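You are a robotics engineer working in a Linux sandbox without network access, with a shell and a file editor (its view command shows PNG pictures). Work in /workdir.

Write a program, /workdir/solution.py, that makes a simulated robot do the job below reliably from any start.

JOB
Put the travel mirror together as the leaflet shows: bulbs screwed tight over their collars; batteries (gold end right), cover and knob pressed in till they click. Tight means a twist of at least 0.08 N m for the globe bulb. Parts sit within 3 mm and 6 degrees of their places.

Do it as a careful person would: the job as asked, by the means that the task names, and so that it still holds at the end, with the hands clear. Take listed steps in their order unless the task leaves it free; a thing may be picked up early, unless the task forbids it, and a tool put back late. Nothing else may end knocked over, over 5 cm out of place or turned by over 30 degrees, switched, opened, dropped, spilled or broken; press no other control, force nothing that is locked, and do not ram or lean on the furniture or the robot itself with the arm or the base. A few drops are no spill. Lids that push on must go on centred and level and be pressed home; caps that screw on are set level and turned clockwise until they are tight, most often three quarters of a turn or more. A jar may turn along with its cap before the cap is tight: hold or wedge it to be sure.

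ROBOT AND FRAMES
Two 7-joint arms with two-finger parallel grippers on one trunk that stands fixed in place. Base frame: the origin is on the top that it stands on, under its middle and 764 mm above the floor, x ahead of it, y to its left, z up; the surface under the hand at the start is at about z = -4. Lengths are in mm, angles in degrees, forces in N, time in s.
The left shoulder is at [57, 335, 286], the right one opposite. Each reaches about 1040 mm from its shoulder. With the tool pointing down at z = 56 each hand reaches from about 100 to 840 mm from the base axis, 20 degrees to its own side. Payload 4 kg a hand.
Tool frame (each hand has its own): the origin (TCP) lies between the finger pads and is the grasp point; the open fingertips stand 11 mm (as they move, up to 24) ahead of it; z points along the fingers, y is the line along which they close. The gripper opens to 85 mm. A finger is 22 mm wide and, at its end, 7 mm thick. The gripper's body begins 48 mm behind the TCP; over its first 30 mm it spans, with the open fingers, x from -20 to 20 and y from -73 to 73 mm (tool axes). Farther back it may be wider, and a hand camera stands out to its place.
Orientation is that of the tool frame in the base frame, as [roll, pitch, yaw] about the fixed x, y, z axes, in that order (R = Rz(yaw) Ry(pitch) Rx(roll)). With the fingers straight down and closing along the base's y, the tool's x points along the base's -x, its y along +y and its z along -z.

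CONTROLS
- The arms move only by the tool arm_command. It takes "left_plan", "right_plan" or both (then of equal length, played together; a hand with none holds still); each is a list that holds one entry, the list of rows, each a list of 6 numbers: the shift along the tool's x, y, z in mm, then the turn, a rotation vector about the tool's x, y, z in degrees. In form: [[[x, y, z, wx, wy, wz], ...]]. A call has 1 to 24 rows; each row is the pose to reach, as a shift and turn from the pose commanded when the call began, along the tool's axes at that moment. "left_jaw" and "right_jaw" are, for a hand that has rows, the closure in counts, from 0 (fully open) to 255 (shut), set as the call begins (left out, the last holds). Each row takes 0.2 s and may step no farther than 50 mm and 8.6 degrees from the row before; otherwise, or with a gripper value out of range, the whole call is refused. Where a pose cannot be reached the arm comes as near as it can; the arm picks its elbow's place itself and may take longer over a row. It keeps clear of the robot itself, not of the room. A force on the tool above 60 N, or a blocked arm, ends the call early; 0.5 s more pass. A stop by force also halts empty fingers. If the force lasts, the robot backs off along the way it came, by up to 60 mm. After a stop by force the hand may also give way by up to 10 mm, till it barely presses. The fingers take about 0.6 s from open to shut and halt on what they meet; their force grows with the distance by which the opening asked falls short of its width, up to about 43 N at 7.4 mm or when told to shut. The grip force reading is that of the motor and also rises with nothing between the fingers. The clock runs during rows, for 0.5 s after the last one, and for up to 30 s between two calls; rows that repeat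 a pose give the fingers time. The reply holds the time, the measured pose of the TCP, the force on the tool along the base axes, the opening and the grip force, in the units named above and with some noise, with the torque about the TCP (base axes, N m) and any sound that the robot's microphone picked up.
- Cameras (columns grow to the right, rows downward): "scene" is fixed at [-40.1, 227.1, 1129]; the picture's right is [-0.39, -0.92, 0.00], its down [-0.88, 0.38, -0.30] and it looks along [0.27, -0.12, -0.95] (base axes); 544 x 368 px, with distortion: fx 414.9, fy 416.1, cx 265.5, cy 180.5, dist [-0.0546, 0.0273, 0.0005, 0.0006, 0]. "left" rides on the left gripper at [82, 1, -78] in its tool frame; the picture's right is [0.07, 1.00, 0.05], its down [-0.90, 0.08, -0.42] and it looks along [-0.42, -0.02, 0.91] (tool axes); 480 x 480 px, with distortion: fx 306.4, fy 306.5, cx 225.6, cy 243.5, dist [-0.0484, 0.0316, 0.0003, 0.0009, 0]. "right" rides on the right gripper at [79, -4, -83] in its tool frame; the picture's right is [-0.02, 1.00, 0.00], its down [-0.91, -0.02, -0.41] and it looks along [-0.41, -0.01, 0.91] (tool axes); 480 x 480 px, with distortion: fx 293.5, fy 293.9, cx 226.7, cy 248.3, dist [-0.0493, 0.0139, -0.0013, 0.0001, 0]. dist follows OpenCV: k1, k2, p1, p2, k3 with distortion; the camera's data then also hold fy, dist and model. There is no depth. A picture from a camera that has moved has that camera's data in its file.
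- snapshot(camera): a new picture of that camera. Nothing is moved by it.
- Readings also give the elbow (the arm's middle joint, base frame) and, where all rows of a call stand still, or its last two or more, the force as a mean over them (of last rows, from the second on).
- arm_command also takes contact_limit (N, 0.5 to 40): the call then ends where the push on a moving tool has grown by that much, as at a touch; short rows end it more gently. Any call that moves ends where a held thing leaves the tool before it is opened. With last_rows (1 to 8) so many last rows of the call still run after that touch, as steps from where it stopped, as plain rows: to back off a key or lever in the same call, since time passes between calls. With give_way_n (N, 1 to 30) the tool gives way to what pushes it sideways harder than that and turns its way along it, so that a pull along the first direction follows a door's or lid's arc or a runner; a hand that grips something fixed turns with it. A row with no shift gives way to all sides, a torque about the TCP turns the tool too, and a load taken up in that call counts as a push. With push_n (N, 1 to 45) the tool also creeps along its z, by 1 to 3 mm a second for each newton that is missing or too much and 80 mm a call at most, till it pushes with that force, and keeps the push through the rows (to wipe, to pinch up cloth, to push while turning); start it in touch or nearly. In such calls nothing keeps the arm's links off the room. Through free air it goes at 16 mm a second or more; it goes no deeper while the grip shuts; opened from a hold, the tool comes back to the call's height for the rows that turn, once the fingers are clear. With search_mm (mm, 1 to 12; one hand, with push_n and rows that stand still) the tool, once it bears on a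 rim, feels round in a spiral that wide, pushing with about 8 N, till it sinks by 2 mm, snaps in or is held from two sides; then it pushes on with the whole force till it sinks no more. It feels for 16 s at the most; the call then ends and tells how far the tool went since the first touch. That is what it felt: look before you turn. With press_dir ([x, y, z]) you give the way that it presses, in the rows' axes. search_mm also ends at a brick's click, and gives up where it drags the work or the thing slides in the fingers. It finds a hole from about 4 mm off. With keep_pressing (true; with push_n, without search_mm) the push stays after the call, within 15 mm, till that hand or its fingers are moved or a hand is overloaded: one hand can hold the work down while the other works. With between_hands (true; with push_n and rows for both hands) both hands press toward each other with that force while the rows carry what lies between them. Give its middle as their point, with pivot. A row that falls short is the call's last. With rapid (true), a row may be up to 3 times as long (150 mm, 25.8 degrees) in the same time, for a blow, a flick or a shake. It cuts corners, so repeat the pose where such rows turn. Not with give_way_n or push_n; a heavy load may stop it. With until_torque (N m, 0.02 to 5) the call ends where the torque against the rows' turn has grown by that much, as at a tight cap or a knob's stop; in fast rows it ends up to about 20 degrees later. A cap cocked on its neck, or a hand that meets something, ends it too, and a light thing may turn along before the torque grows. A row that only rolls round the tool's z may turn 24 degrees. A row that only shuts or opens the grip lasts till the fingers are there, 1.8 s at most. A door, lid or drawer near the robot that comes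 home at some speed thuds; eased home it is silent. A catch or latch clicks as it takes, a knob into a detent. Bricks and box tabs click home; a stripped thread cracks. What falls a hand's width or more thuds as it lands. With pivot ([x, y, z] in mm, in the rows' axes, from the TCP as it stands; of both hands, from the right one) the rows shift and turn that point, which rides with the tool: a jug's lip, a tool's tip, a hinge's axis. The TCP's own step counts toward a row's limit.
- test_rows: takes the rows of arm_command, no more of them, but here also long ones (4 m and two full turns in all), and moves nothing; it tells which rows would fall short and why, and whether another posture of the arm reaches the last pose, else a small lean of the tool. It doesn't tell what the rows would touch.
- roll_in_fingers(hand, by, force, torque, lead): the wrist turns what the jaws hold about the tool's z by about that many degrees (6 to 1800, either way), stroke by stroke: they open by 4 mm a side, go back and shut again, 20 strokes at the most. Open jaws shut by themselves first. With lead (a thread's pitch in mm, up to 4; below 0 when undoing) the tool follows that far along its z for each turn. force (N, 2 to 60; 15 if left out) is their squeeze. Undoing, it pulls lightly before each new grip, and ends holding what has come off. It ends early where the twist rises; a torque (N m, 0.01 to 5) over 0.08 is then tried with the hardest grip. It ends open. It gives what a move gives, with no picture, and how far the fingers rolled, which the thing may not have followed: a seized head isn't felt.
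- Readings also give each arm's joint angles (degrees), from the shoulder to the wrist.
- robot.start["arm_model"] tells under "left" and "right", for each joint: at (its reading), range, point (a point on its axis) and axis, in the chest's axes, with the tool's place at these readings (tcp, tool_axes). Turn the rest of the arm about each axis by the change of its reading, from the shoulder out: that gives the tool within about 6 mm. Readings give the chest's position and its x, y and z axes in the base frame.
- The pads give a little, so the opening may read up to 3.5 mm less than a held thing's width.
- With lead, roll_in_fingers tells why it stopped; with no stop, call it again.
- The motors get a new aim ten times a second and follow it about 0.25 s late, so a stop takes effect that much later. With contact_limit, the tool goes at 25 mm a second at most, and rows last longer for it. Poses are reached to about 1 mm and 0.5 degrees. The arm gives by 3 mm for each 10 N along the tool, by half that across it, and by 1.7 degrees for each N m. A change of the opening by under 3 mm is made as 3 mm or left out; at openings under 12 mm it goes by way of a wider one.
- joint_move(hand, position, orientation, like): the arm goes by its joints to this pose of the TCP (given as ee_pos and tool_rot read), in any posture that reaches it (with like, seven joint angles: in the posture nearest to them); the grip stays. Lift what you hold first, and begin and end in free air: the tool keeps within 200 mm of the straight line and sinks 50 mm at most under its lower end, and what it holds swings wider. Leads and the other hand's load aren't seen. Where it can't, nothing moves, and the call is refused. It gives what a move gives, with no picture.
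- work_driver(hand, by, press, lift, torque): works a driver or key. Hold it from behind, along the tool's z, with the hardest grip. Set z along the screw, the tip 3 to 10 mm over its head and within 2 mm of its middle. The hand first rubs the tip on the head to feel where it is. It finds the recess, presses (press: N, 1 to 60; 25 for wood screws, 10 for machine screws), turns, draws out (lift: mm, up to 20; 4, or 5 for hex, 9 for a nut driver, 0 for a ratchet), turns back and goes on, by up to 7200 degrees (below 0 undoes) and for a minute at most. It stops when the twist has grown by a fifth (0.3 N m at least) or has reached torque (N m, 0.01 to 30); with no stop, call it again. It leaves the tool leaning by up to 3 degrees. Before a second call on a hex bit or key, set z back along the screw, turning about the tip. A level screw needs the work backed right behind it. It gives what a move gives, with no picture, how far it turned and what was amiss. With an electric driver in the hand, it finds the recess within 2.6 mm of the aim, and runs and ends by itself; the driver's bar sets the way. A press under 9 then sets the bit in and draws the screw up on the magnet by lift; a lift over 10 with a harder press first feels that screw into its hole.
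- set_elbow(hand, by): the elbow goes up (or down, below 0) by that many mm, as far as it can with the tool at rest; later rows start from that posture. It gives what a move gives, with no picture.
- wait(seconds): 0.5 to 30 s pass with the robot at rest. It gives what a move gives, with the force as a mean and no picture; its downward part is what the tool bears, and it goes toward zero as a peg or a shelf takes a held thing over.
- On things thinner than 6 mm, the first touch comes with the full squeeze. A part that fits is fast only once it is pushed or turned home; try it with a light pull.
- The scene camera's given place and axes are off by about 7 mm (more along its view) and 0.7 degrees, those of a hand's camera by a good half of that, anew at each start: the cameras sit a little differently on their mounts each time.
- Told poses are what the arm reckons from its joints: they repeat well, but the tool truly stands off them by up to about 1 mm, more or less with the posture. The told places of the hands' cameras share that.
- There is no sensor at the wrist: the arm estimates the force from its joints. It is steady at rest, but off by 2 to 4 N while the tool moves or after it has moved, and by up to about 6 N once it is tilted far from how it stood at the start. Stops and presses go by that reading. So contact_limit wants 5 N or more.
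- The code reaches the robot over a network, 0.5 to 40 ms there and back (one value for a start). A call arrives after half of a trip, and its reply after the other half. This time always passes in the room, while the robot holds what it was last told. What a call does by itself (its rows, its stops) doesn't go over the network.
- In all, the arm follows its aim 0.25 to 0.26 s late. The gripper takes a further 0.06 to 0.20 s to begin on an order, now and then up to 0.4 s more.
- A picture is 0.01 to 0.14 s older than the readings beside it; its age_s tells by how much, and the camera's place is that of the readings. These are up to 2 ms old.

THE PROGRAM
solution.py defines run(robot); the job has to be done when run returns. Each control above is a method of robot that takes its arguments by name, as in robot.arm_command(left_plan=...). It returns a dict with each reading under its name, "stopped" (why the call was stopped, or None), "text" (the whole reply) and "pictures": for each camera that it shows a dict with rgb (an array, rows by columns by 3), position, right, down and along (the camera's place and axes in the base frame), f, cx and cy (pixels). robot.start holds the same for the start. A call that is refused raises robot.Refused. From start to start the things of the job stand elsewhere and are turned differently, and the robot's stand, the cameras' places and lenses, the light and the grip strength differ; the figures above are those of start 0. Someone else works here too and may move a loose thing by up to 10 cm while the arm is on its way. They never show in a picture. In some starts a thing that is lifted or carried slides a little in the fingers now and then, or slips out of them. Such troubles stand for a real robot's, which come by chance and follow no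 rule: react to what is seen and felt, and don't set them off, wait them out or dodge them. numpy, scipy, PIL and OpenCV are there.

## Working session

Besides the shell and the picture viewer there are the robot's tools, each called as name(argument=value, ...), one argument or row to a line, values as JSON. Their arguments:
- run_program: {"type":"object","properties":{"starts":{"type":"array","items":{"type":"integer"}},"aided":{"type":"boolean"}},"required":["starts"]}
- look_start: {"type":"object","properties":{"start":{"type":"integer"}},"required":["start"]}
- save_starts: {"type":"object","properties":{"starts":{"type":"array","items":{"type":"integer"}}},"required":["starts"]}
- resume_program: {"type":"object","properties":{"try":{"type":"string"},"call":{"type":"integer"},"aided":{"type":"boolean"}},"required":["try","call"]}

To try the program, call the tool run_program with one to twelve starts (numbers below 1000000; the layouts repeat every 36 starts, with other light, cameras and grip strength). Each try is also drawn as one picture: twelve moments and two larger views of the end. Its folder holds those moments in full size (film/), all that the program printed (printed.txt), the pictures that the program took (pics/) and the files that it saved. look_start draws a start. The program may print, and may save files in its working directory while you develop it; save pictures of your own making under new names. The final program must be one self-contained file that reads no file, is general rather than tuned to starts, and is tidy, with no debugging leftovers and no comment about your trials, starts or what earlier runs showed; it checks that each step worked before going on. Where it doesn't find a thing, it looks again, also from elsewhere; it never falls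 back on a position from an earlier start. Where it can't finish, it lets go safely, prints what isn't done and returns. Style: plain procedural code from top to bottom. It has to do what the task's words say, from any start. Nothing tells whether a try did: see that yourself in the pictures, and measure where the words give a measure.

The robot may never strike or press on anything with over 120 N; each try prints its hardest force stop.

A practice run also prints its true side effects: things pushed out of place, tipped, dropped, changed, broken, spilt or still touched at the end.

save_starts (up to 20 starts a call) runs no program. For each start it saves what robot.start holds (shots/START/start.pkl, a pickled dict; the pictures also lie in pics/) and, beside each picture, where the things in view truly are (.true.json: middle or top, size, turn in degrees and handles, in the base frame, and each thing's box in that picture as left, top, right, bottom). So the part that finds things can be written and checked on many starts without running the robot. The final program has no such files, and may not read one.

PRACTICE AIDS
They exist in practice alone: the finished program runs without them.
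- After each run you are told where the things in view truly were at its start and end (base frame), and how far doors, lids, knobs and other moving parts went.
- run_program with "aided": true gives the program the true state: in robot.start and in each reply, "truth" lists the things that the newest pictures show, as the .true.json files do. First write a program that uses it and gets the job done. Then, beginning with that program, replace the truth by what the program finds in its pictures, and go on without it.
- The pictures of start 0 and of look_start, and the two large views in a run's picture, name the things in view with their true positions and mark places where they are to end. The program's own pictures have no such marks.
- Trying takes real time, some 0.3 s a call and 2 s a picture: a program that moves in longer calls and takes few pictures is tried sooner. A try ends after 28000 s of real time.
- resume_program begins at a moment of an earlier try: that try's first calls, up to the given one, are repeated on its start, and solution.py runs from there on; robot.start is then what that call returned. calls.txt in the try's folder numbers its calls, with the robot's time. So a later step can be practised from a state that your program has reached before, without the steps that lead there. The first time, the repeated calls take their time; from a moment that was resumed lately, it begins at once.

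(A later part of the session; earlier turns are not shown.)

```bash
cd /workdir; cat runs/036_start282/log.txt | cut -c1-250; cat runs/036_start282/printed.txt | head -30; cat dev/x3.py; cat dev/src/30_arm.py
```

```text
joints [ 7.1 63.9 46.4 74.7 174.3 -76.3 61.7] [438.1 290.1 467.2] [457.1 593.1 80.7] 60.4
bodies [128142 75600]
#1 t1348 arm l plan=5 p [457.1, 594.7, 299.5] F [ 2 -1 -4] Tz 0.26 op 60.4/0 j [ 13 59 79 61 165 -102 86]
#2 t1360 joi l posi=[426.8, 573.1, 345.0],like=[-33.5, 17.6, 0.0, 78.3, -0.0, 84.1, 0.0],orie=[180.0, 0.0, 33.5] p [427.6, 573.8, 344.9] F [-1 2 -3] Tz 0.02 op 60.4/0 j [-31 18 3 78 -1 84 1]
#3 t1360 set l by=400 p [427.4, 573.7, 344.7] F [-1 2 -3] Tz 0.03 op 60.4/0 j [-31 18 3 78 -1 84 1] left hand out of reach, approached as far as the arm can: row 1
elbow [166.9 402. 686.1] [167.58 401.55 686.28]
#4 t1361 set l by=400 p [427.4, 573.7, 344.8] F [-1 2 -3] Tz 0.03 op 60.4/0 j [-31 18 3 78 -1 84 1] left hand out of reach, approached as far as the arm can: row 1
elbow [166.9 402. 686.1] [167.57 401.54 686.29]
#5 t1362 set l by=400 p [427.4, 573.7, 344.8] F [-1 2 -3] Tz 0.03 op 60.4/0 j [-31 18 3 78 -1 84 1] left hand out of reach, approached as far as the arm can: row 1
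elbow [166.9 402. 686.1] [167.57 401.54 686.29]
440 345 0
#6 t1365 joi l posi=[499.9, 330.2, 345.0],like=[-0.0, 17.6, 0.0, 78.3, 0.0, 84.1, -0.0],orie=[180.0, 0.0, 0.0] p [500.2, 330.3, 345.2] F [-1 1 -3] Tz -0.03 op 60.4/0 j [-1 18 -1 78 0 84 0]


def run(robot):
    robot = recorder(robot)
    vars(S).update(pickle.loads(bytes.fromhex(STATE)))
    S.robot, S.reply, S.working = robot, robot.start, "left"
    hand = "left"
    log("joints", reading("left", "joint angles"), reading("left", "elbow"), spot(measured(hand)), reading(hand, "opening"))
    for other in HANDS:
        S.aim[other] = measured(other)
    map_space([])
    attempt(unwind, hand)
    for k in range(3):
        S.reply = robot.set_elbow(hand=hand, by=400)
        log("elbow", reading(hand, "elbow"), posture(hand, measured(hand)).elbow)
    for radius, height in ((440, 345), (440, 500), (350, 600), (550, 345)):
        for bearing in (0, 45, 90, -45):
            tool = shift([*S.shoulder[hand][:2], 0]) @ turn(Z, bearing) @ shift([radius, 0, height]) @ DOWN
            log(radius, height, bearing)
            if attempt(lambda: robot.joint_move(hand=hand, position=spot(tool).tolist(), like=posture(hand, tool).joints.tolist(), orientation=Rotation.from_matrix(tool[:3, :3]).as_euler("xyz", degrees=True).tolist())):
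                return
# ---------------------------------------------------------------- moving the arms

def measured(hand):
    pose = shift(S.reply[hand + "_ee_pos"])
    pose[:3, :3] = Rotation.from_euler("xyz", S.reply[hand + "_tool_rot"], degrees=True).as_matrix()
    return pose


def reading(hand, name):
    return np.asarray(S.reply[f"{hand}_{name}"], float)


def as_rows(start, poses):
    relative = inv(start) @ np.array(poses)
    turns = turn_vector(relative)
    for i in range(1, len(turns)):
        if norm(turns[i - 1]) > 120 and turns[i] @ turns[i - 1] < 0:
            turns[i] *= 1 - 360 / norm(turns[i])
    return [np.c_[spot(relative), turns].round(4).tolist()]


def steps_through(start, waypoints, step, angle):
    poses = []
    for goal in waypoints:
        offset, vector = spot(goal) - spot(start), turn_vector(inv(start) @ goal)
        count = int(max(norm(offset) / step, norm(vector) / angle)) + 1
        shares = np.arange(1, count + 1) / count
        poses += list(shift(np.outer(shares, offset)) @ start @ turn(vector, shares))
        start = goal
    return poses


def move(hand, *waypoints, opening=None, step=45.0, angle=8.4, rest=0, **options):
    """Goes straight from pose to pose. Returns why the robot stopped early, or None."""
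    poses = steps_through(S.aim[hand], waypoints or [S.aim[hand]], step, angle)
    poses += poses[-1:] * rest
    if opening is not None:
        options[hand + "_jaw"] = int(round(255 * (1 - min(opening, FULL_OPENING) / FULL_OPENING)))
    while poses:
        batch, poses = poses[:24], poses[24:]
        S.reply = S.robot.arm_command(**{hand + "_plan": as_rows(S.aim[hand], batch)}, **options)
        S.sounds += str(S.reply.get("heard") or "")
        stopped, short = S.reply["stopped"], OUT_OF_REACH in S.reply["text"]
        S.aim[hand] = measured(hand) if stopped or short else batch[-1]
        if "push_n" in options:
            S.aim[hand] = raised(measured(hand), -max(reading(hand, "force")[2], 0) / STIFFNESS)
        if S.held is not None and reading(hand, "opening") < 4:
            S.held.pose, S.held = shift([*spot(measured(hand))[:2], S.mirror[2, 3]]), None
            raise RuntimeError("the part slipped out of the fingers")
        if stopped and "left the tool" in stopped:
            remaining = batch[pose_gap(batch, S.aim[hand]).argmin():]
            poses = steps_through(S.aim[hand], remaining, step, angle) + poses
        elif stopped or short:
            return stopped or OUT_OF_REACH
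    return None


def free_move(hand, *waypoints, **options):
    """A move that should touch nothing."""
    stopped = move(hand, *waypoints, **options)
    if stopped:
        raise RuntimeError(f"the {hand} arm stopped: {stopped}")
    goal = S.aim[hand]
    if norm(spot(measured(hand)) - spot(goal)) > 1.5:
        S.aim[hand] = shift(spot(measured(hand)) - spot(goal)) @ goal
        move(hand, goal, step=10)


def arc(hand, start, goal, floor, extra_turns, inward=0, turning=(0, 1)):
    """Tool poses from over the start to over the goal, round the arm's own base and none under the floor.

    The way bends inward by that much, and the tool changes its orientation in that share of it.
    """
    ends = []
    for tool in (start, goal):
        arm = spot(tool) - S.shoulder[hand]
        bearing = atan2(arm[1], arm[0])
        local = turn(Z, -bearing) @ tool
        roll = turn_vector(inv(swing(-Z, local[:3, 2]) @ DOWN) @ local)[2]
        ends.append(np.r_[bearing, norm(arm[:2]), tool[2, 3], roll, local[:3, 2]])
    ends[1][3] += 360 * extra_turns

    def poses(count):
        shares = np.linspace(0, 1, count)
        bearing, radius, height = (ends[0] + np.outer(shares, ends[1] - ends[0])).T[:3]
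        attitude = (ends[0] + np.outer(np.interp(shares, turning, (0, 1)), ends[1] - ends[0]))[:, 3:]
        radius = np.maximum(radius - inward * np.sin(np.pi * shares), np.minimum(radius, 330))
        outward = np.maximum(attitude[:, 1] - abs(attitude[:, 2]) - 0.05, 0)  # would wind up the wrist
        along = unit(attitude[:, 1:] - np.outer(outward * np.minimum(2 * np.sin(np.pi * shares), 1), X))
        over_shoulder = np.maximum(height, floor) - S.shoulder[hand][2]
        wrist = np.c_[radius, 0 * radius, over_shoulder] - WRIST_TO_TCP * along
        limits = np.sqrt(np.maximum(np.array([[248], [729]]) ** 2 - dot(wrist[:, 1:], wrist[:, 1:]), 0))
        wrist[:, 0] = np.clip(wrist[:, 0], *limits)
        tools = shift(wrist + WRIST_TO_TCP * along) @ swing(-Z, along) @ DOWN @ turn(Z, attitude[:, 0])
        return shift(S.shoulder[hand]) @ turn(Z, bearing) @ tools

    changes = inv(poses(17)[:-1]) @ poses(17)[1:]
    rows_each = max(norm(spot(changes), axis=1).max() / 43, norm(turn_vector(changes), axis=1).max() / 8)
    return poses(2 + int(16 * rows_each))


def routes(hand, goal, opening, extra_turns):
    """The three best ways to the goal: low, in reach, and clear for the arm and what it holds."""
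    start, things = S.aim[hand], obstacles()

    def rooms(tools):
        middles, radii = robot_balls(hand, tools, opening)
        if S.held:
            balls = S.scale * np.array(KINDS[S.held.kind].balls, float)
            middles = np.concatenate([middles, apply(tools @ S.in_hand, balls[:, :3])], 1)
            radii = np.r_[radii, balls[:, 3]]
        gaps = [S.unknown(middles) - 10] + [distance(middles, [thing]) for thing in things]
        return (gaps - radii).min((1, 2))

    ends = np.array([start, goal])
    at_ends = rooms(ends) - 2
    wanted = np.minimum(np.maximum(at_ends, rooms(raised(ends, 60)) - 2), 10)
    lowest = min(ends[:, 2, 3].max(), 140)
    found = []
    for rise in (0, 20, 45, 80, 130, 200, 280):
        for turning in ((0, 1), (0.3, 1), (0, 0.7)):
            for inward in (0, 100, -100):
                tools = arc(hand, start, goal, lowest + rise, extra_turns, inward, turning)
                legs = np.array(steps_through(start, tools[:1], 30, 9) + steps_through(goal, tools[-1:], 30, 9))
                lacking = np.r_[wanted - rooms(tools), np.minimum(at_ends, 3) - rooms(legs),
                                -12 - posture(hand, tools).spare.min()].clip(0).sum()
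                found.append((lacking + rise / 20 + len(tools) / 10, lacking, tools))
            if min(way[1] for way in found) < 1:
                break
        if min(way[1] for way in found) < 1:
            break
    return [tools for _, _, tools in sorted(found, key=lambda way: way[0])[:3]]


def travel(hand, goal, opening=None, then=None, may_unwind=True):
    """Takes the hand up, across and down to the goal, in a posture that can go on to `then`."""
    if S.working not in (None, hand):
        park(S.working)
    S.working = hand
    shoulder_flipped = abs(reading(hand, "joint angles")[0] - posture(hand, S.aim[hand]).joints[0]) > 100
    if shoulder_flipped and not S.held:
        attempt(unwind, hand)
    onward = [goal] if then is None else [goal, then]
    joints, posed = reading(hand, "joint angles"), posture(hand, goal)

    def final_roll(extra_turns):
        tools = arc(hand, S.aim[hand], goal, 0, extra_turns)
        rolls = np.unwrap(posture(hand, tools).joints[:, [4, 6]].sum(1), period=360)
        return abs(joints[4] + joints[6] + rolls[-1] - rolls[0] - posed.joints[4])

    objections = []
    for extra_turns in sorted((0, -1, 1), key=final_roll)[:2]:
        for tools in routes(hand, goal, max(reading(hand, "opening"), opening or 0), extra_turns):
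            rows = as_rows(S.aim[hand], [*tools[:-1:len(tools) // 20 + 1], tools[-1], *onward])
            objections.append(S.robot.test_rows(**{hand + "_plan": rows})["text"])
            if "fall short" not in objections[-1]:
                free_move(hand, *tools, goal, opening=opening, rest=1)
                sag = posed.elbow - reading(hand, "elbow")
                if norm(sag) > 210:
                    S.reply = S.robot.set_elbow(hand=hand, by=float(sag[2] - 8))
                return
    if not may_unwind or "would meet" in objections[0]:
        S.refused[hand].append(onward[-1])
        raise RuntimeError(f"the {hand} arm cannot get there")
    unwind(hand)
    travel(hand, goal, opening, then, False)


def easy_pose(hand, bearing):
    """A pose high over the table, with all joints well within their ranges."""
    return shift([*S.shoulder[hand][:2], 0]) @ turn(Z, bearing) @ shift([440, 0, 345]) @ DOWN


def unwind(hand):
    """Lifts the hand and brings the arm by its joints into its natural posture."""
    arm = spot(S.aim[hand]) - S.shoulder[hand]
    tool = easy_pose(hand, np.clip(atan2(arm[1], arm[0]), -45, 45))
    move(hand, arc(hand, S.aim[hand], tool, 300, 0)[0])
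    S.reply = S.robot.joint_move(
        hand=hand, position=spot(tool).tolist(), like=posture(hand, tool).joints.tolist(),
        orientation=Rotation.from_matrix(tool[:3, :3]).as_euler("xyz", degrees=True).tolist())
    S.aim[hand] = measured(hand)


def park(hand):
    """Swings the arm out to its own side, high above everything."""
    travel(hand, easy_pose(hand, 80 * OUTWARD[hand]))
    S.working = None
```

```bash
cd /workdir; cat dev/src/70_plan.py
```

```text
# ---------------------------------------------------------------- choosing grips

def holds(part):
    """Ways to hold the part: (frames with y across the grip, width, depth past the middle, pitches, cost).

    From a cost of LOOSE_HOLD on, they only serve to move it to a better spot.
    """
    kind, centre, axis = part.kind, shift(spot(part.pose)), part.pose[:3, 2]
    width, depth = S.scale * KINDS[kind].width, S.scale * KINDS[kind].seats[0][2] - 2.7
    heading = centre @ turn(Z, atan2(axis[1], axis[0]))
    slight, steep = [0, 6, 12, 20, 30, 40], [0, 15, 30, 42, 52, 60]
    aside = shift(np.outer([0, -5, 5], X))
    if kind == "battery":
        by_ends = combined(part.pose, turn(Z, [90, 270]), aside)
        return [(part.pose @ turn(Z, [0, 180]), width, depth, slight, 0),
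                (part.pose @ turn(Z, [-18, 18, 162, 198]), width + 2.5, depth, slight, LOOSE_HOLD),
                (by_ends, 49.5 * S.scale, depth, [0, 12], LOOSE_HOLD)]
    if kind == "cover":  # off its middle, so that the camera sees one end
        return [(part.pose @ turn(Z, [0, 180]) @ shift(X * offset), width, depth, slight, cost)
                for offset, cost in ((35, 0), (70, 2), (0, 3), (-35, 4), (-70, 6))]
    if kind != "bulb" and abs(axis[2]) > 0.7:
        frames = centre @ swing(Z, axis * np.sign(axis[2])) @ turn(Z, np.arange(0, 360, 15))
        return [(frames, width, depth, slight, 0), (frames, width, -2.5, [0], 6)]
    if kind != "bulb":
        return [(heading @ turn(Z, [0, 180]), width, width / 2 - 3, steep, 0),
                (heading @ turn(Z, [90, 270]), 16.3 * S.scale, 0, [0, 12], LOOSE_HOLD)]
    skews = np.arange(0, 360, 18)
    frames = heading @ turn(Z, skews)
    to_base = -frames[:, :3, 1] @ axis
    by_globe = abs(to_base) < 0.35
    found = [(frames[by_globe], width, width / 2 - 3, slight if axis[2] > 0.9 else steep, 0),
             (frames[by_globe], width, 3, [0, 12], 4)]
    for frame, share in zip(frames[~by_globe], to_base[~by_globe]):  # one pad on the neck's rim
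        more = S.scale * max(22 * abs(share) + 12.5 * np.sqrt(1 - min(share ** 2, 1)) - 20, 0)
        found.append(((frame @ shift(Y * np.sign(share) * more / 2))[None], width + more, 3, [0], LOOSE_HOLD))
    if abs(axis[2]) < 0.5:
        tip = -35.5 * S.scale * axis
        depth = min(5, width / 2 - 2.5 + tip[2])
        found.append((shift(tip) @ frames[skews % 180 == 0], 11.6 * S.scale, depth, [0, 12], LOOSE_HOLD + 4))
        for frame, share in zip(frames, to_base):
            if abs(share) > 0.85:  # from end to end
                middle = (tip - np.sign(share) * width / 2 * frame[:3, 1]) * [0.5, 0.5, tip[2] < 0]
                length = width / 2 + abs(share) * norm(tip)
                found.append((shift(middle) @ frame @ aside, length, depth, [0], LOOSE_HOLD + 2))
    return found


def grips(part, firm):
    """For each hand and way to hold the part: (hand, tool poses, width, their costs)."""
    found = []
    for frames, width, depth, pitches, cost in holds(part):
        for pitch in sorted({*pitches, *-np.array(pitches)}) if cost < LOOSE_HOLD or not firm else ():
            past_middle = min(10, (depth - 11 * abs(np.sin(np.radians(pitch)))) / np.cos(np.radians(pitch)))
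            tools = frames @ turn(Y, pitch) @ DOWN @ shift(Z * (past_middle - fingertip(width)))
            costs = cost + 3 * np.maximum(-tools[:, 2, 0], 0)
            for failed in part.grips:
                costs += 5 * (abs(tools[:, :3, 1] @ failed[:3, 1]) > 0.93) + 5 * (pose_gap(tools, failed) < 25)
            if part.kind == "bulb":
                fingers = apply(tools, np.r_[finger_points(width + 10, -1), finger_points(width + 10, 1)])
                costs[distance(fingers, part_obstacles(part)).min(1) < 1] = np.inf
            for hand in HANDS:
                effort = costs + pose_cost(hand, tools, width + 10, part)
                effort += abs(wrist_roll(hand, tools)) / 200 + 4 * (hand != S.working)
                usable = np.isfinite(effort)
                if usable.any():
                    cramped = np.isinf(pose_cost(hand, raised(tools[usable], 70), width + 22, part))
                    found.append((hand, tools[usable], width, effort[usable] + 8 * cramped))
    return sorted(found, key=lambda grip: grip[3].min())


def plan(part, choices, places, most_lean, liking=None):
    """The best of these grips for setting the part at one of these poses, or None."""
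    best = None
    for hand, tools, width, costs in choices:
        ends = places[None] @ (inv(part.pose) @ tools)[:, None]
        leans = acos(-ends[..., 2, 2])
        costs = np.where(leans.min(1) > most_lean, np.inf, costs)
        for i in np.argsort(costs)[:5]:
            if costs[i] >= (best.cost if best else np.inf):
                break
            usable = leans[i] <= most_lean
            totals = costs[i] + pose_cost(hand, ends[i, usable], width + 8, part)
            totals += 5 * leans[i, usable] / most_lean
            totals += abs(wrist_roll(hand, ends[i, usable]) - wrist_roll(hand, tools[i])) / 200
            totals += liking(hand, ends[i, usable]) if liking else 0
            if totals.min() < (best.cost if best else np.inf):
                best = SimpleNamespace(cost=totals.min(), hand=hand, tool=tools[i], width=width,
                                       place=places[usable][totals.argmin()], seat=None, in_hole=False)
    return best


def plan_to_seat(part, choices, seats):
    spins = {"battery": [0], "cover": [0, 180]}.get(part.kind, np.arange(0, 360, 15))
    most_lean = 13 if part.kind in ("battery", "bulb") else 21

    def liking(hand, tools):
        if part.kind == "bulb":  # leave the wrist room to screw
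            return OUTWARD[hand] * wrist_roll(hand, tools) / 80 + 2
        return norm(spot(tools @ S.mount[hand] - S.mirror)[:, :2], axis=1) / 100

    for seat in seats:
        way = plan(part, choices, on_mirror(*seat) @ turn(Z, spins), most_lean, liking)
        if way:
            way.seat = seat
            return way
    return None


def hole_places(part):
    """The poses of a bulb in those holes of the tray that are free and can be reached from above."""
    others = [thing for other in loose() if other is not part for thing in part_obstacles(other)]
    holes = tray_holes()
    spare = np.max([posture(hand, raised(holes, 12) @ DOWN).spare for hand in HANDS], axis=0)
    free = (distance(spot(holes), others) > 26) & (norm(spot(holes - part.pose), axis=1) > 5)
    return combined(holes[free & (spare > 15)], turn(Z, np.arange(0, 360, 20)))


def direct_plan(part, seats):
    """A way to set the part in a seat, or to stand a bulb in the tray, where it can be taken from above."""
    choices = grips(part, True)
    way = plan_to_seat(part, choices, seats) if part.kind != "bulb" or part.pose[2, 2] > 0.9 else None
    if way is None and part.kind == "bulb" and len(hole_places(part)):
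        way = plan(part, choices, hole_places(part), 66)
        if way:
            way.in_hole = True
    return way


def open_spots(part):
    """For a few spots on the ground with room for the part, the best first, the frames that it fits in."""
    grid = np.array([(x, y, 0) for x in range(-480, 481, 30) for y in range(-300, 181, 30)])
    spots = apply(scaled(S.kit), grid)
    spots[:, 2] = ground_level(spots)
    things = obstacles(part)
    rooms = [distance(spots + 8 * Z, things), S.unknown(spots + 20 * Z), S.unknown(spots + 150 * Z) - 30]
    room = np.min(rooms, 0).clip(0, 80)
    reach = [posture(hand, shift(spots + 20 * Z) @ DOWN).spare for hand in HANDS]
    on_mat, away = inside(MAT, S.kit, spots), norm(spots - spot(part.pose), axis=1)
    cost = -room - np.minimum(reach, 110).sum(0) / 4 + away / 20 - 20 * (on_mat > 0)
    usable = (room > 40) & (abs(on_mat) > 30) & (np.max(reach, 0) > 15)
    chosen = []
    for point in spots[usable][np.argsort(cost[usable])]:
        if len(chosen) < 10 and all(norm(point - spot(other[0])) > 80 for other in chosen):
            frames = shift(point) @ turn(Z, atan2(S.kit[1, 0], S.kit[0, 0]) + np.arange(0, 360, 30))
            body = apply(scaled(set_on(frames, part.kind)), np.array(KINDS[part.kind].balls, float)[:, :3])
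            frames = frames[(distance(body, things).min(1) > 25) & (np.ptp(ground_level(body), axis=1) < 1)]
            chosen += [frames] if len(frames) else []
    return chosen


def set_on(frames, kind, tilt=None):
    """The poses of a part that rests on the ground at these frames; without a tilt, as it lies best."""
    attitude = turn(Y, 67 * (kind == "bulb") if tilt is None else tilt)
    return frames @ raised(attitude, -surface(kind, attitude)[:, 2].min())


def plan_to_open_spot(part, seats):
    """A way to move an awkwardly placed part to an open spot, from which it can go on."""
    choices, pose = grips(part, False), part.pose
    rolls = turn(Z, 0 if part.kind in LONG else np.arange(0, 360, 30))

    def onward_cost(frame):
        part.pose = set_on(frame, part.kind)
        way, part.pose = direct_plan(part, seats), pose
        return way.cost if way else np.inf

    for tilt in {"bulb": (67, 90, 115, 140), "collar": (0, 90), "knob": (0, 90)}.get(part.kind, (0,)):
        for frames in open_spots(part):
            if plan(part, choices, combined(set_on(frames, part.kind, tilt), rolls), 62):
                distinct = frames if part.kind in (*LONG, "bulb") else frames[:1]
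                costs = np.array([onward_cost(frame) for frame in distinct])
                frames = frames[np.resize(costs, len(frames)) < costs.min() + 8]
                way = len(frames) and plan(part, choices, combined(set_on(frames, part.kind, tilt), rolls), 62)
                if way:
                    way.cost += costs.min() + 4
                    return way
    return None


def best_plan(part, seats):
    way = direct_plan(part, seats)
    ways = [way] if way and way.cost < 22 else list(filter(None, [way, plan_to_open_spot(part, seats)]))
    if not ways:
        raise RuntimeError(f"no way was found to take the {part.kind}")
    return min(ways, key=lambda way: way.cost)


def best_tool(tools, opening, skip, liking, hands=HANDS):
    """The hand and the one of these tool poses that suit best."""
    costs = {hand: pose_cost(hand, tools, opening, skip) + liking(hand, tools) + 5 * (hand != S.working)
             for hand in hands}
    hand = min(hands, key=lambda hand: costs[hand].min(initial=np.inf))
    if not np.isfinite(costs[hand]).any():
        raise RuntimeError("no hand can get there")
    return hand, tools[costs[hand].argmin()]
```

```bash
cd /workdir; cat dev/src/80_handle.py; cat dev/src/90_job.py
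```

```text
# ---------------------------------------------------------------- taking and setting down

def inspect(part, seats):
    """Looks closely at a loose part and measures it, in doubt from more sides. Returns the pictures."""
    way = direct_plan(part, seats)
    hand, roll = (way.hand, wrist_roll(way.hand, way.tool)) if way else (None, None)
    pictures = [look_at(spot(part.pose), 260 if part.kind == "cover" else 220, hand, roll, S.poor_views[-2:])]
    scan(pictures[0])
    if any(other is part for other in S.parts):
        if part.kind == "bulb":
            follow_tray(pictures[0])
            plain = norm(spot(tray_holes() - part.pose), axis=1).min() < 7
        else:
            plain = not on_an_edge(part) and inside(FRAME, S.mirror, spot(part.pose)[None]) < 0
        plain = plain and not part.failures and is_upright(part)
        if plain and measure(part, pictures) > 0.8 and is_upright(part):
            return pictures
        for _ in range(1 + on_its_side(part)):
            earlier = [picture.told for picture in pictures]
            pictures.append(look_at(spot(part.pose), 220, S.working, roll, earlier))
        if measure(part, pictures) > 0.4:
            return pictures
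    S.poor_views.append(pictures[0].told)
    scan(look_at(spot(part.pose), 330, not_from=S.poor_views[-1:]))
    raise RuntimeError(f"the {part.kind} is not where it was seen")


def take(part, way, pictures):
    """Grips the part as planned, after a last look from just above it, and lifts it."""
    hand, before = way.hand, part.pose
    travel(hand, raised(way.tool, 45), way.width + 22, then=way.tool)
    pictures = [other for other in pictures if other.camera == hand or len(pictures) > 1] + [photograph(hand)]
    spreads = [2, 2, 1 if part.kind == "bulb" else 0.02, 0.01, 0.01, 3 * (part.kind in LONG) + 0.01]
    shape = BALL if part.kind == "bulb" else None
    pose, shares = adjust(part.kind, before, pictures, spreads, (7, 5, 3, 2), shape)
    log("  last look", spot(pose - before), turn_vector(pose @ inv(before))[2], shares, off_truth(part.kind, pose))  #dev
    if shares[-1] < (0.3 if part.failures else 0.45):
        scan(look_at(spot(before), 280))
        part.grips.append(way.tool)
        raise RuntimeError(f"the {part.kind} is no longer where it was")
    part.pose, tool = pose, pose @ inv(before) @ way.tool
    part.grips.append(tool)
    if move(hand, raised(tool, 32), tool, opening=way.width + 10, contact_limit=9):
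        raise RuntimeError(f"the fingers met something on their way to the {part.kind}")
    move(hand, opening=0, rest=1)
    if not -4 < reading(hand, "opening") - way.width < 2.5:
        raise RuntimeError(f"the fingers did not close on the {part.kind}'s sides")
    S.held, S.in_hand = part, shift(spot(inv(measured(hand)) @ tool) * (X + Z)) @ inv(tool) @ pose
    if move(hand, raised(tool, 20), contact_limit=12):
        raise RuntimeError(f"the {part.kind} is held fast")
    part.grips = []


def check_grip(picture):
    """Measures how the held part sits in the fingers, as it may have slid."""
    part, believed = S.held, S.in_hand
    to_camera = inv(S.mount[picture.camera] @ S.eye[picture.camera])
    shape, pitches = (BALL, [0]) if part.kind == "bulb" else (KINDS[part.kind].shape, [0, -10, 10])
    spreads = [1.5, 0.3, 0.6, 0.01, 0.01 if part.kind == "bulb" else 1.5, 0.01]
    fits = []
    for x, z, pitch in [(x, z, pitch) for x in (0, -4, 4) for z in (0, -3, 3) for pitch in pitches]:
        start = shift([x, 0, z]) @ turned(believed, turn(Y, pitch))

        def in_hand(values):
            return shift(values[:3]) @ turned(start, turn(values[3:6]))

        view = picture, shape, lambda values: to_camera @ scaled(in_hand(values))
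        values, shares = fit([view], spreads, (6, 4, 3, 2))
        nearer = abs(norm(spot(to_camera @ in_hand(values))) - norm(spot(to_camera @ believed)))  # hardly seen
        fits.append((shares[0] + 0.05 * (not fits) + 0.05 * (not pitch) - 0.025 * nearer, in_hand(values)))
        if fits[0][0] > 0.9:
            break
    share, found = max(fits, key=lambda result: result[0])
    log("  in hand", spot(believed), "moved", spot(found - believed), turn_vector(found @ inv(believed)), float(share), len(fits))  #dev
    if share > 0.6:
        has_turned = norm(turn_vector(found @ inv(believed))) > 3
        S.in_hand = found if has_turned else shift(spot(found - believed)) @ believed
    part.pose = picture.tool @ S.in_hand


def lower(hand, place, limit=9):
    """Lowers the held part into a place until it bears. Returns how high above it that was."""
    tool = place @ inv(S.in_hand)
    if posture(hand, tool).spare < -10:
        raise RuntimeError(f"the {S.held.kind} sits askew in the fingers")
    free_move(hand, raised(tool, 26), step=25, rest=1)
    move(hand, raised(tool, -1.5), contact_limit=limit)
    return height_over(hand, place)


def height_over(hand, place):
    log("  over place", spot(measured(hand) @ S.in_hand - place))  #dev
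    return (measured(hand) @ S.in_hand - place)[2, 3]


def feel_in(hand, place):
    """Feels round for the opening with the held part. Returns how high above its place it then is."""
    move(hand, rest=1, push_n=9, search_mm=4, press_dir=(-S.aim[hand][2, :3]).tolist())
    ease(hand)
    return height_over(hand, place)


def ease(hand):
    """Takes the push off what the hand bears on."""
    move(hand, raised(S.aim[hand], measured(hand)[2, 3] - S.aim[hand][2, 3]), step=8)


def let_go(hand):
    if S.held:
        S.held.pose, S.held = measured(hand) @ S.in_hand, None
    move(hand, opening=reading(hand, "opening") + 9, rest=1)
    S.aim[hand] = measured(hand)
    move(hand, raised(S.aim[hand], 50), step=17)


def stand_in_hole(hand, place):
    """Lowers the held bulb into a hole of the tray; where its tip lands on the rim, it tries to the sides."""
    aside = unit(np.cross(S.aim[hand][:3, 1], Z))
    for offset in (0, 6, -6, 12, -12):
        height = lower(hand, shift(offset * aside) @ place, 7)
        if height < 5 or height < 13 * S.scale and feel_in(hand, place) < 5:
            return
        move(hand, raised(S.aim[hand], 26 - height), step=12)
    raise RuntimeError("the bulb does not go into the tray's hole")


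def set_down(hand, place, in_hole):
    """Carries the held part to a place on the ground or in the tray, and leaves it there."""
    tool = place @ inv(S.in_hand)
    travel(hand, raised(tool, 55), then=tool)
    picture, local = photograph(hand), inv(S.tray) @ place
    check_grip(picture)
    if in_hole:
        follow_tray(picture)
        stand_in_hole(hand, S.tray @ local)
    else:
        lower(hand, place, 7)
    let_go(hand)


# ---------------------------------------------------------------- fitting the parts

def push_in(hand, place):
    """Pushes a held battery, cover or knob into its seat, as hard as the grip allows."""
    kind, height = S.held.kind, lower(hand, place)
    if height > {"battery": 8, "knob": 5, "cover": 2.8}[kind] and "snap" not in S.sounds:
        height = feel_in(hand, place)
    if "snap" not in S.sounds:
        if height > 8:
            raise RuntimeError(f"the {kind} does not go into its seat")
        move(hand, raised(S.aim[hand], -height - 8), step=2.5, contact_limit=18)
        height_over(hand, place)  #dev
    ease(hand)


def press_home(part):
    """Presses on a part with the shut fingertips, harder and harder, until it clicks."""
    top = spot(raised(part.pose, S.scale * part.seat[2]))
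    tips_down = DOWN @ shift(-Z * fingertip(0))
    leans = turn(Y, [0, 8, 16]) @ shift(np.outer([0, -10, -10], X))  # the tips' lower edge on the middle
    tools = combined(shift(top), turn(Z, np.arange(0, 360, 15)), leans, tips_down)
    hand, above = best_tool(raised(tools, 18), 0, None, lambda hand, tools: (
        acos(-tools[:, 2, 2]) * (1 + part.failures) + norm(turn_vector(inv(S.aim[hand]) @ tools), axis=1) / 30))
    travel(hand, above, 0)
    move(hand, raised(above, -24), contact_limit=8)
    touch = measured(hand)  #dev
    for force in (22, 34, 44, 52):
        if "snap" not in S.sounds:
            deeper = (force - max(reading(hand, "force")[2], 0)) / 3.3
            move(hand, raised(S.aim[hand], -deeper), step=3, rest=1)
    log("  pressed", float(touch[2, 3] - above[2, 3] + 18), float(measured(hand)[2, 3] - above[2, 3] + 18), S.sounds)  #dev
    move(hand, raised(above, 25), step=15)


def start_thread(hand, place):
    """Sets the held bulb in its socket and gives it a first half turn, so that the thread takes."""
    if lower(hand, place, 7) > 12.5 * S.scale and feel_in(hand, place) > 12.5 * S.scale:
        raise RuntimeError("the bulb does not go into its socket")
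    tool = S.aim[hand]
    axis = shift(spot(tool @ S.in_hand))
    tools = axis @ turn(Z, -np.arange(8, 190, 8)) @ inv(axis) @ tool
    reachable = posture(hand, tools).spare > min(0, posture(hand, tool).spare)
    move(hand, *tools[:max(np.argmin(np.r_[reachable, False]), 1)], push_n=5, until_torque=0.3)
    height_over(hand, place)  #dev
    ease(hand)


def tighten(part):
    """Screws a started bulb in from above, stroke by stroke, until it withstands the twist four times."""
    width, lead = S.scale * KINDS["bulb"].width, S.scale * THREAD_LEAD
    from_above = turn(Z, np.arange(0, 360, 15)) @ DOWN @ shift(Z * (10 - fingertip(width)))
    hand, tool = best_tool(part.pose @ from_above, width + 8, part, lambda hand, tools: (
        abs(OUTWARD[hand] * wrist_roll(hand, tools) + 105) / 20))
    grip = inv(part.pose) @ tool
    travel(hand, raised(tool, 48), width + 16, then=tool)
    check_seat(part)
    tool = part.pose @ grip
    if pose_gap(S.aim[hand], raised(tool, 48)) > 15:
        travel(hand, raised(tool, 48), width + 16, then=tool)
    if move(hand, raised(tool, 32), tool, opening=width + 8, contact_limit=9):
        raise RuntimeError("the fingers met something on their way to the bulb")
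    withstood = 0
    for _ in range(14):
        move(hand, opening=width - 4, rest=1)
        if reading(hand, "grip_force") < 5:
            raise RuntimeError("the fingers did not close on the bulb")
        sweep = np.clip(165 - OUTWARD[hand] * reading(hand, "joint angles")[6], 60, 280)
        angles = np.linspace(0, sweep, 13)
        stroke = raised(tool @ turn(Z, angles), -lead * angles / 360)
        stopped = move(hand, *raised(stroke[1:], -0.7), angle=23.9, until_torque=TIGHT)
        done = pose_gap(stroke, measured(hand)).argmin()
        sunk = lead * angles[done] / 360
        tool, part.proud = raised(tool, -min(sunk, part.proud + 1)), max(part.proud - sunk, -1)
        withstood *= angles[done] < 50
        while "torque" in (stopped or ""):
            withstood += 1
            if withstood == 4:
                part.proud = 0
                let_go(hand)
                return
            stopped = move(hand, S.aim[hand] @ turn(Z, 18), angle=3.1, until_torque=TIGHT)
        move(hand, stroke[done], opening=width + 7)
        move(hand, *tool @ turn(Z, angles[done::-1]), angle=23.9)
    raise RuntimeError("the bulb does not get tight")


def check_seat(part):
    """Makes sure that the part is seen in its seat, if need be from elsewhere. Returns how high it stands."""
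    shape, views = BALL if part.kind == "bulb" else None, []
    set_mirror(S.mirror)
    while len(views) < 4:
        picture = look_at(spot(part.pose), 220, S.working, not_from=views) if views else photograph(S.working)
        views.append(picture.told)
        if not follow_mirror(picture, part.seat) and len(views) == 2:
            find_mirror_again()
        pose, shares = adjust(part.kind, part.pose, [picture], [1] * 6, (9, 6, 3, 2), shape)
        offset = spot(inv(part.pose) @ pose)
        log("  in seat", part.kind, offset, shares, off_truth(part.kind, part.pose))  #dev
        if shares[0] > 0.5 and norm(offset[:2]) < 4:
            return offset[2]
    part.seat, part.done = None, False
    raise RuntimeError(f"the {part.kind} is not in its seat")


# ---------------------------------------------------------------- the job

def begin(robot):
    vars(S).update(
        robot=robot, reply=robot.start, sounds="", working=None, held=None, in_hand=None, parts=[],
        kit=None, tray=None, mirror=None, scale=0.96, unknown=None, chance=np.random.default_rng(0),
        eye={camera: np.eye(4) for camera in (*HANDS, "scene")}, aim={}, mount={}, shoulder={},
        overview=None, poor_views=[], refused={hand: [] for hand in HANDS})
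    for hand in HANDS:
        axis = robot.start["arm_model"][hand]["point"][0]
        S.shoulder[hand] = np.array([axis[0], axis[1], 0]) + robot.start["chest position"]
        S.aim[hand] = measured(hand)
        S.mount[hand] = inv(S.aim[hand]) @ camera_pose(robot.start["pictures"][hand])


def advance(part, seats):
    """Takes a loose part and fits it in one of the seats, or sets it down where it can be taken better."""
    pictures = inspect(part, seats)
    if part.failures > 1:
        forget_surplus(part)
    way = best_plan(part, seats)
    log("plan", part.kind, "seat" if way.seat else "tray" if way.in_hole else "spot", way.hand, "cost", float(way.cost), "lean", float(acos(-way.tool[2, 2])), "w", float(way.width), spot(way.place))  #dev
    hand, local = way.hand, inv(S.mirror) @ way.place
    take(part, way, pictures)
    if way.seat is None:
        set_down(hand, way.place, way.in_hole)
        return
    tool = way.place @ inv(S.in_hand)
    travel(hand, raised(tool, 55), then=tool)
    picture = photograph(hand)
    check_grip(picture)
    if not follow_mirror(picture, way.seat):
        find_mirror_again()
        travel(hand, raised(S.mirror @ local @ inv(S.in_hand), 55))
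    place, S.sounds = S.mirror @ local, ""
    if part.kind == "bulb":
        start_thread(hand, place)
    elif part.kind != "collar":
        push_in(hand, place)
    elif lower(hand, place) > 4 and feel_in(hand, place) > 10:
        raise RuntimeError("the collar does not go over its socket")
    part.seat, part.proud = way.seat, height_over(hand, place) if part.kind == "bulb" else 0
    let_go(hand)
    finish(part)


def finish(part):
    """Presses or screws home a part that is in its seat, and checks that it sits right."""
    set_mirror(S.mirror)
    if part.kind == "bulb":
        tighten(part)
    elif part.kind != "collar" and "snap" not in S.sounds:
        press_home(part)
        if "snap" not in S.sounds:
            part.seat = None
            raise RuntimeError(f"the {part.kind} did not click")
    if check_seat(part) > 2.2 and part.kind == "bulb":
        tighten(part)
    part.done = True


def recover(use_tray):
    """After a failed step: lifts the hand clear and sets down what it still holds."""
    hand, part = S.working, S.held
    if hand is None or part is None and reading(hand, "opening") > FULL_OPENING - 3:
        return
    if part is None or move(hand, raised(S.aim[hand], 25), contact_limit=8) not in (None, OUT_OF_REACH):
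        let_go(hand)
        return
    part.pose = measured(hand) @ S.in_hand
    in_hole = use_tray and part.kind == "bulb" and is_upright(part)
    attitude = shift(-spot(part.pose)) @ part.pose
    places = hole_places(part) if in_hole else combined(
        np.concatenate(open_spots(part)), raised(attitude, -surface(part.kind, attitude)[:, 2].min()))
    _, above = best_tool(raised(places @ inv(S.in_hand), 6), reading(hand, "opening") + 9, part,
                         lambda hand, tools: pose_gap(tools, S.aim[hand]) / 150, [hand])
    set_down(hand, raised(above @ S.in_hand, -6), in_hole)


def put_down_here():
    """Lowers the held part until it bears and lets go."""
    move(S.working, raised(S.aim[S.working], -S.aim[S.working][2, 3]), contact_limit=7)
    let_go(S.working)


def examine(point, kind):
    """Looks closely at a spot where something new lies; a collar or knob may be on its side there."""
    pictures = [look_at(point, 220)]
    scan(pictures[0])
    known = distance(point, [thing for part in S.parts for thing in part_obstacles(part)]) < 12
    if kind in ("collar", "knob") and not loose(kind) and not known:
        for _ in range(2):
            pictures.append(look_at(point, 220, S.working, not_from=[picture.told for picture in pictures]))
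            scan(pictures[-1])
        pose, share = side_pose(kind, point, pictures)
        if share > 0.54 and not loose(kind):
            S.parts.append(new_part(kind, pose, share, pictures[0]))


def search(kind):
    """Looks where the table has changed, then all over it, until it finds a loose part of that kind."""
    if S.working:
        attempt(park, S.working)
    for point in changed_spots():
        attempt(examine, point, kind)
        if loose(kind):
            return
    inner = [(x, y) for x in (-390, -130, 130, 390) for y in (-200, -20, 150)]
    outer = [(-380, 380), (-590, 250), (-590, 0), (-590, -250), (-380, -380), (-130, -380)]
    for x, y in inner[::1 if kind in ("cover", "bulb") else -1] + outer + [(-x, y) for x, y in outer[::-1]]:
        place = spot(on_kit(x, y, MAT_LEVEL))
        attempt(lambda: scan(look_at(place, S.chance.uniform(270, 340), roll=S.chance.uniform(-90, 90))))
        if loose(kind):
            return


def attempt(step, *arguments):
    """Runs one step. Returns whether it worked."""
    try:
        step(*arguments)
    except Exception as trouble:
        print("Trouble:", trouble)
        crashed(trouble)  #dev
        return False
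    return True


def next_part(kind, seats):
    """The loose part to take next, and the free seats in the order in which to try them."""
    def gap(part, seat):
        return norm(spot(part.pose - on_mirror(*seat))[:2])

    def urgency(part):
        hemmed_in = kind == "bulb" and min(gap(part, seat) for seat in seats) < 90  # once its neighbours stand
        return part.share + 0.9 * (part.pose[2, 2] > 0.9) + 1.8 * hemmed_in - part.failures

    parts = sorted(loose(kind), key=urgency, reverse=True)
    chosen = next((part for part in parts if part.failures < 3 and grips(part, False)), parts[0])
    others = [part for part in loose() if part is not chosen]
    seats = sorted(seats, key=lambda seat: -min([120] + [gap(part, seat) for part in others]))
    first = max(chosen.failures - 1, 0) % len(seats)
    return chosen, seats[first:] + seats[:first]


def missing(kind):
    return len(KINDS[kind].seats) - sum(part.kind == kind and part.done for part in S.parts)


def fill(kind):
    """Fits parts of one kind until their seats are taken."""
    searches = 0
    for _ in range(5 * len(KINDS[kind].seats) + 12):
        unfinished = [part for part in S.parts if part.seat and not part.done and part.failures < 8]
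        free = free_seats(kind)
        dump(DEV.calls)  #dev
        if unfinished:
            part = unfinished[0]
            worked = attempt(finish, part)
        elif free and loose(kind):
            part, free = next_part(kind, free)
            log("=====", kind, spot(part.pose), "->", np.array(free[0]))  #dev
            worked = attempt(advance, part, free)
        elif free and searches < 2:
            log("===== search", kind)  #dev
            search(kind)
            searches += not loose(kind)
            continue
        else:
            return
        if not worked:
            part.failures += 1
            if not any(attempt(recover, use_tray) for use_tray in (True, False, False, False)):
                put_down_here()
            if part.failures > 5 and part.seat is None:
                forget(part)


def follow_leaflet():
    """Takes the steps in their order, each only once the one before is complete."""
    for kind in KINDS:
        fill(kind)
        if missing(kind):
            raise RuntimeError(f"a {kind} could not be fitted")


def review():
    """Looks over the whole mirror and makes sure that the parts on top are still in their seats."""
    look_at(spot(S.mirror), 340)
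    for part in S.parts:
        if part.done and part.kind in ON_TOP:
            attempt(check_seat, part)


def assemble():
    map_space([])
    for hand in sorted(HANDS, key=lambda hand: -OUTWARD[hand] * S.aim[hand][1, 3]):
        park(hand)
    S.overview = photograph("scene")
    if not any(attempt(find_mirror, x, y) for x in (380, 600) for y in (-40, 280, -350)):
        raise RuntimeError("the mirror was not found")
    map_space([])
    measure_mirror()
    survey()
    follow_leaflet()
    attempt(review)
    follow_leaflet()


def withdraw():
    if S.held:
        put_down_here()
    if S.working:
        park(S.working)


def run(robot):
    robot = recorder(robot)  #dev
    begin(robot)
    attempt(assemble)
    attempt(withdraw)
    for kind in filter(missing, KINDS):
        print(f"Not done: {missing(kind)} x {kind}.")
```

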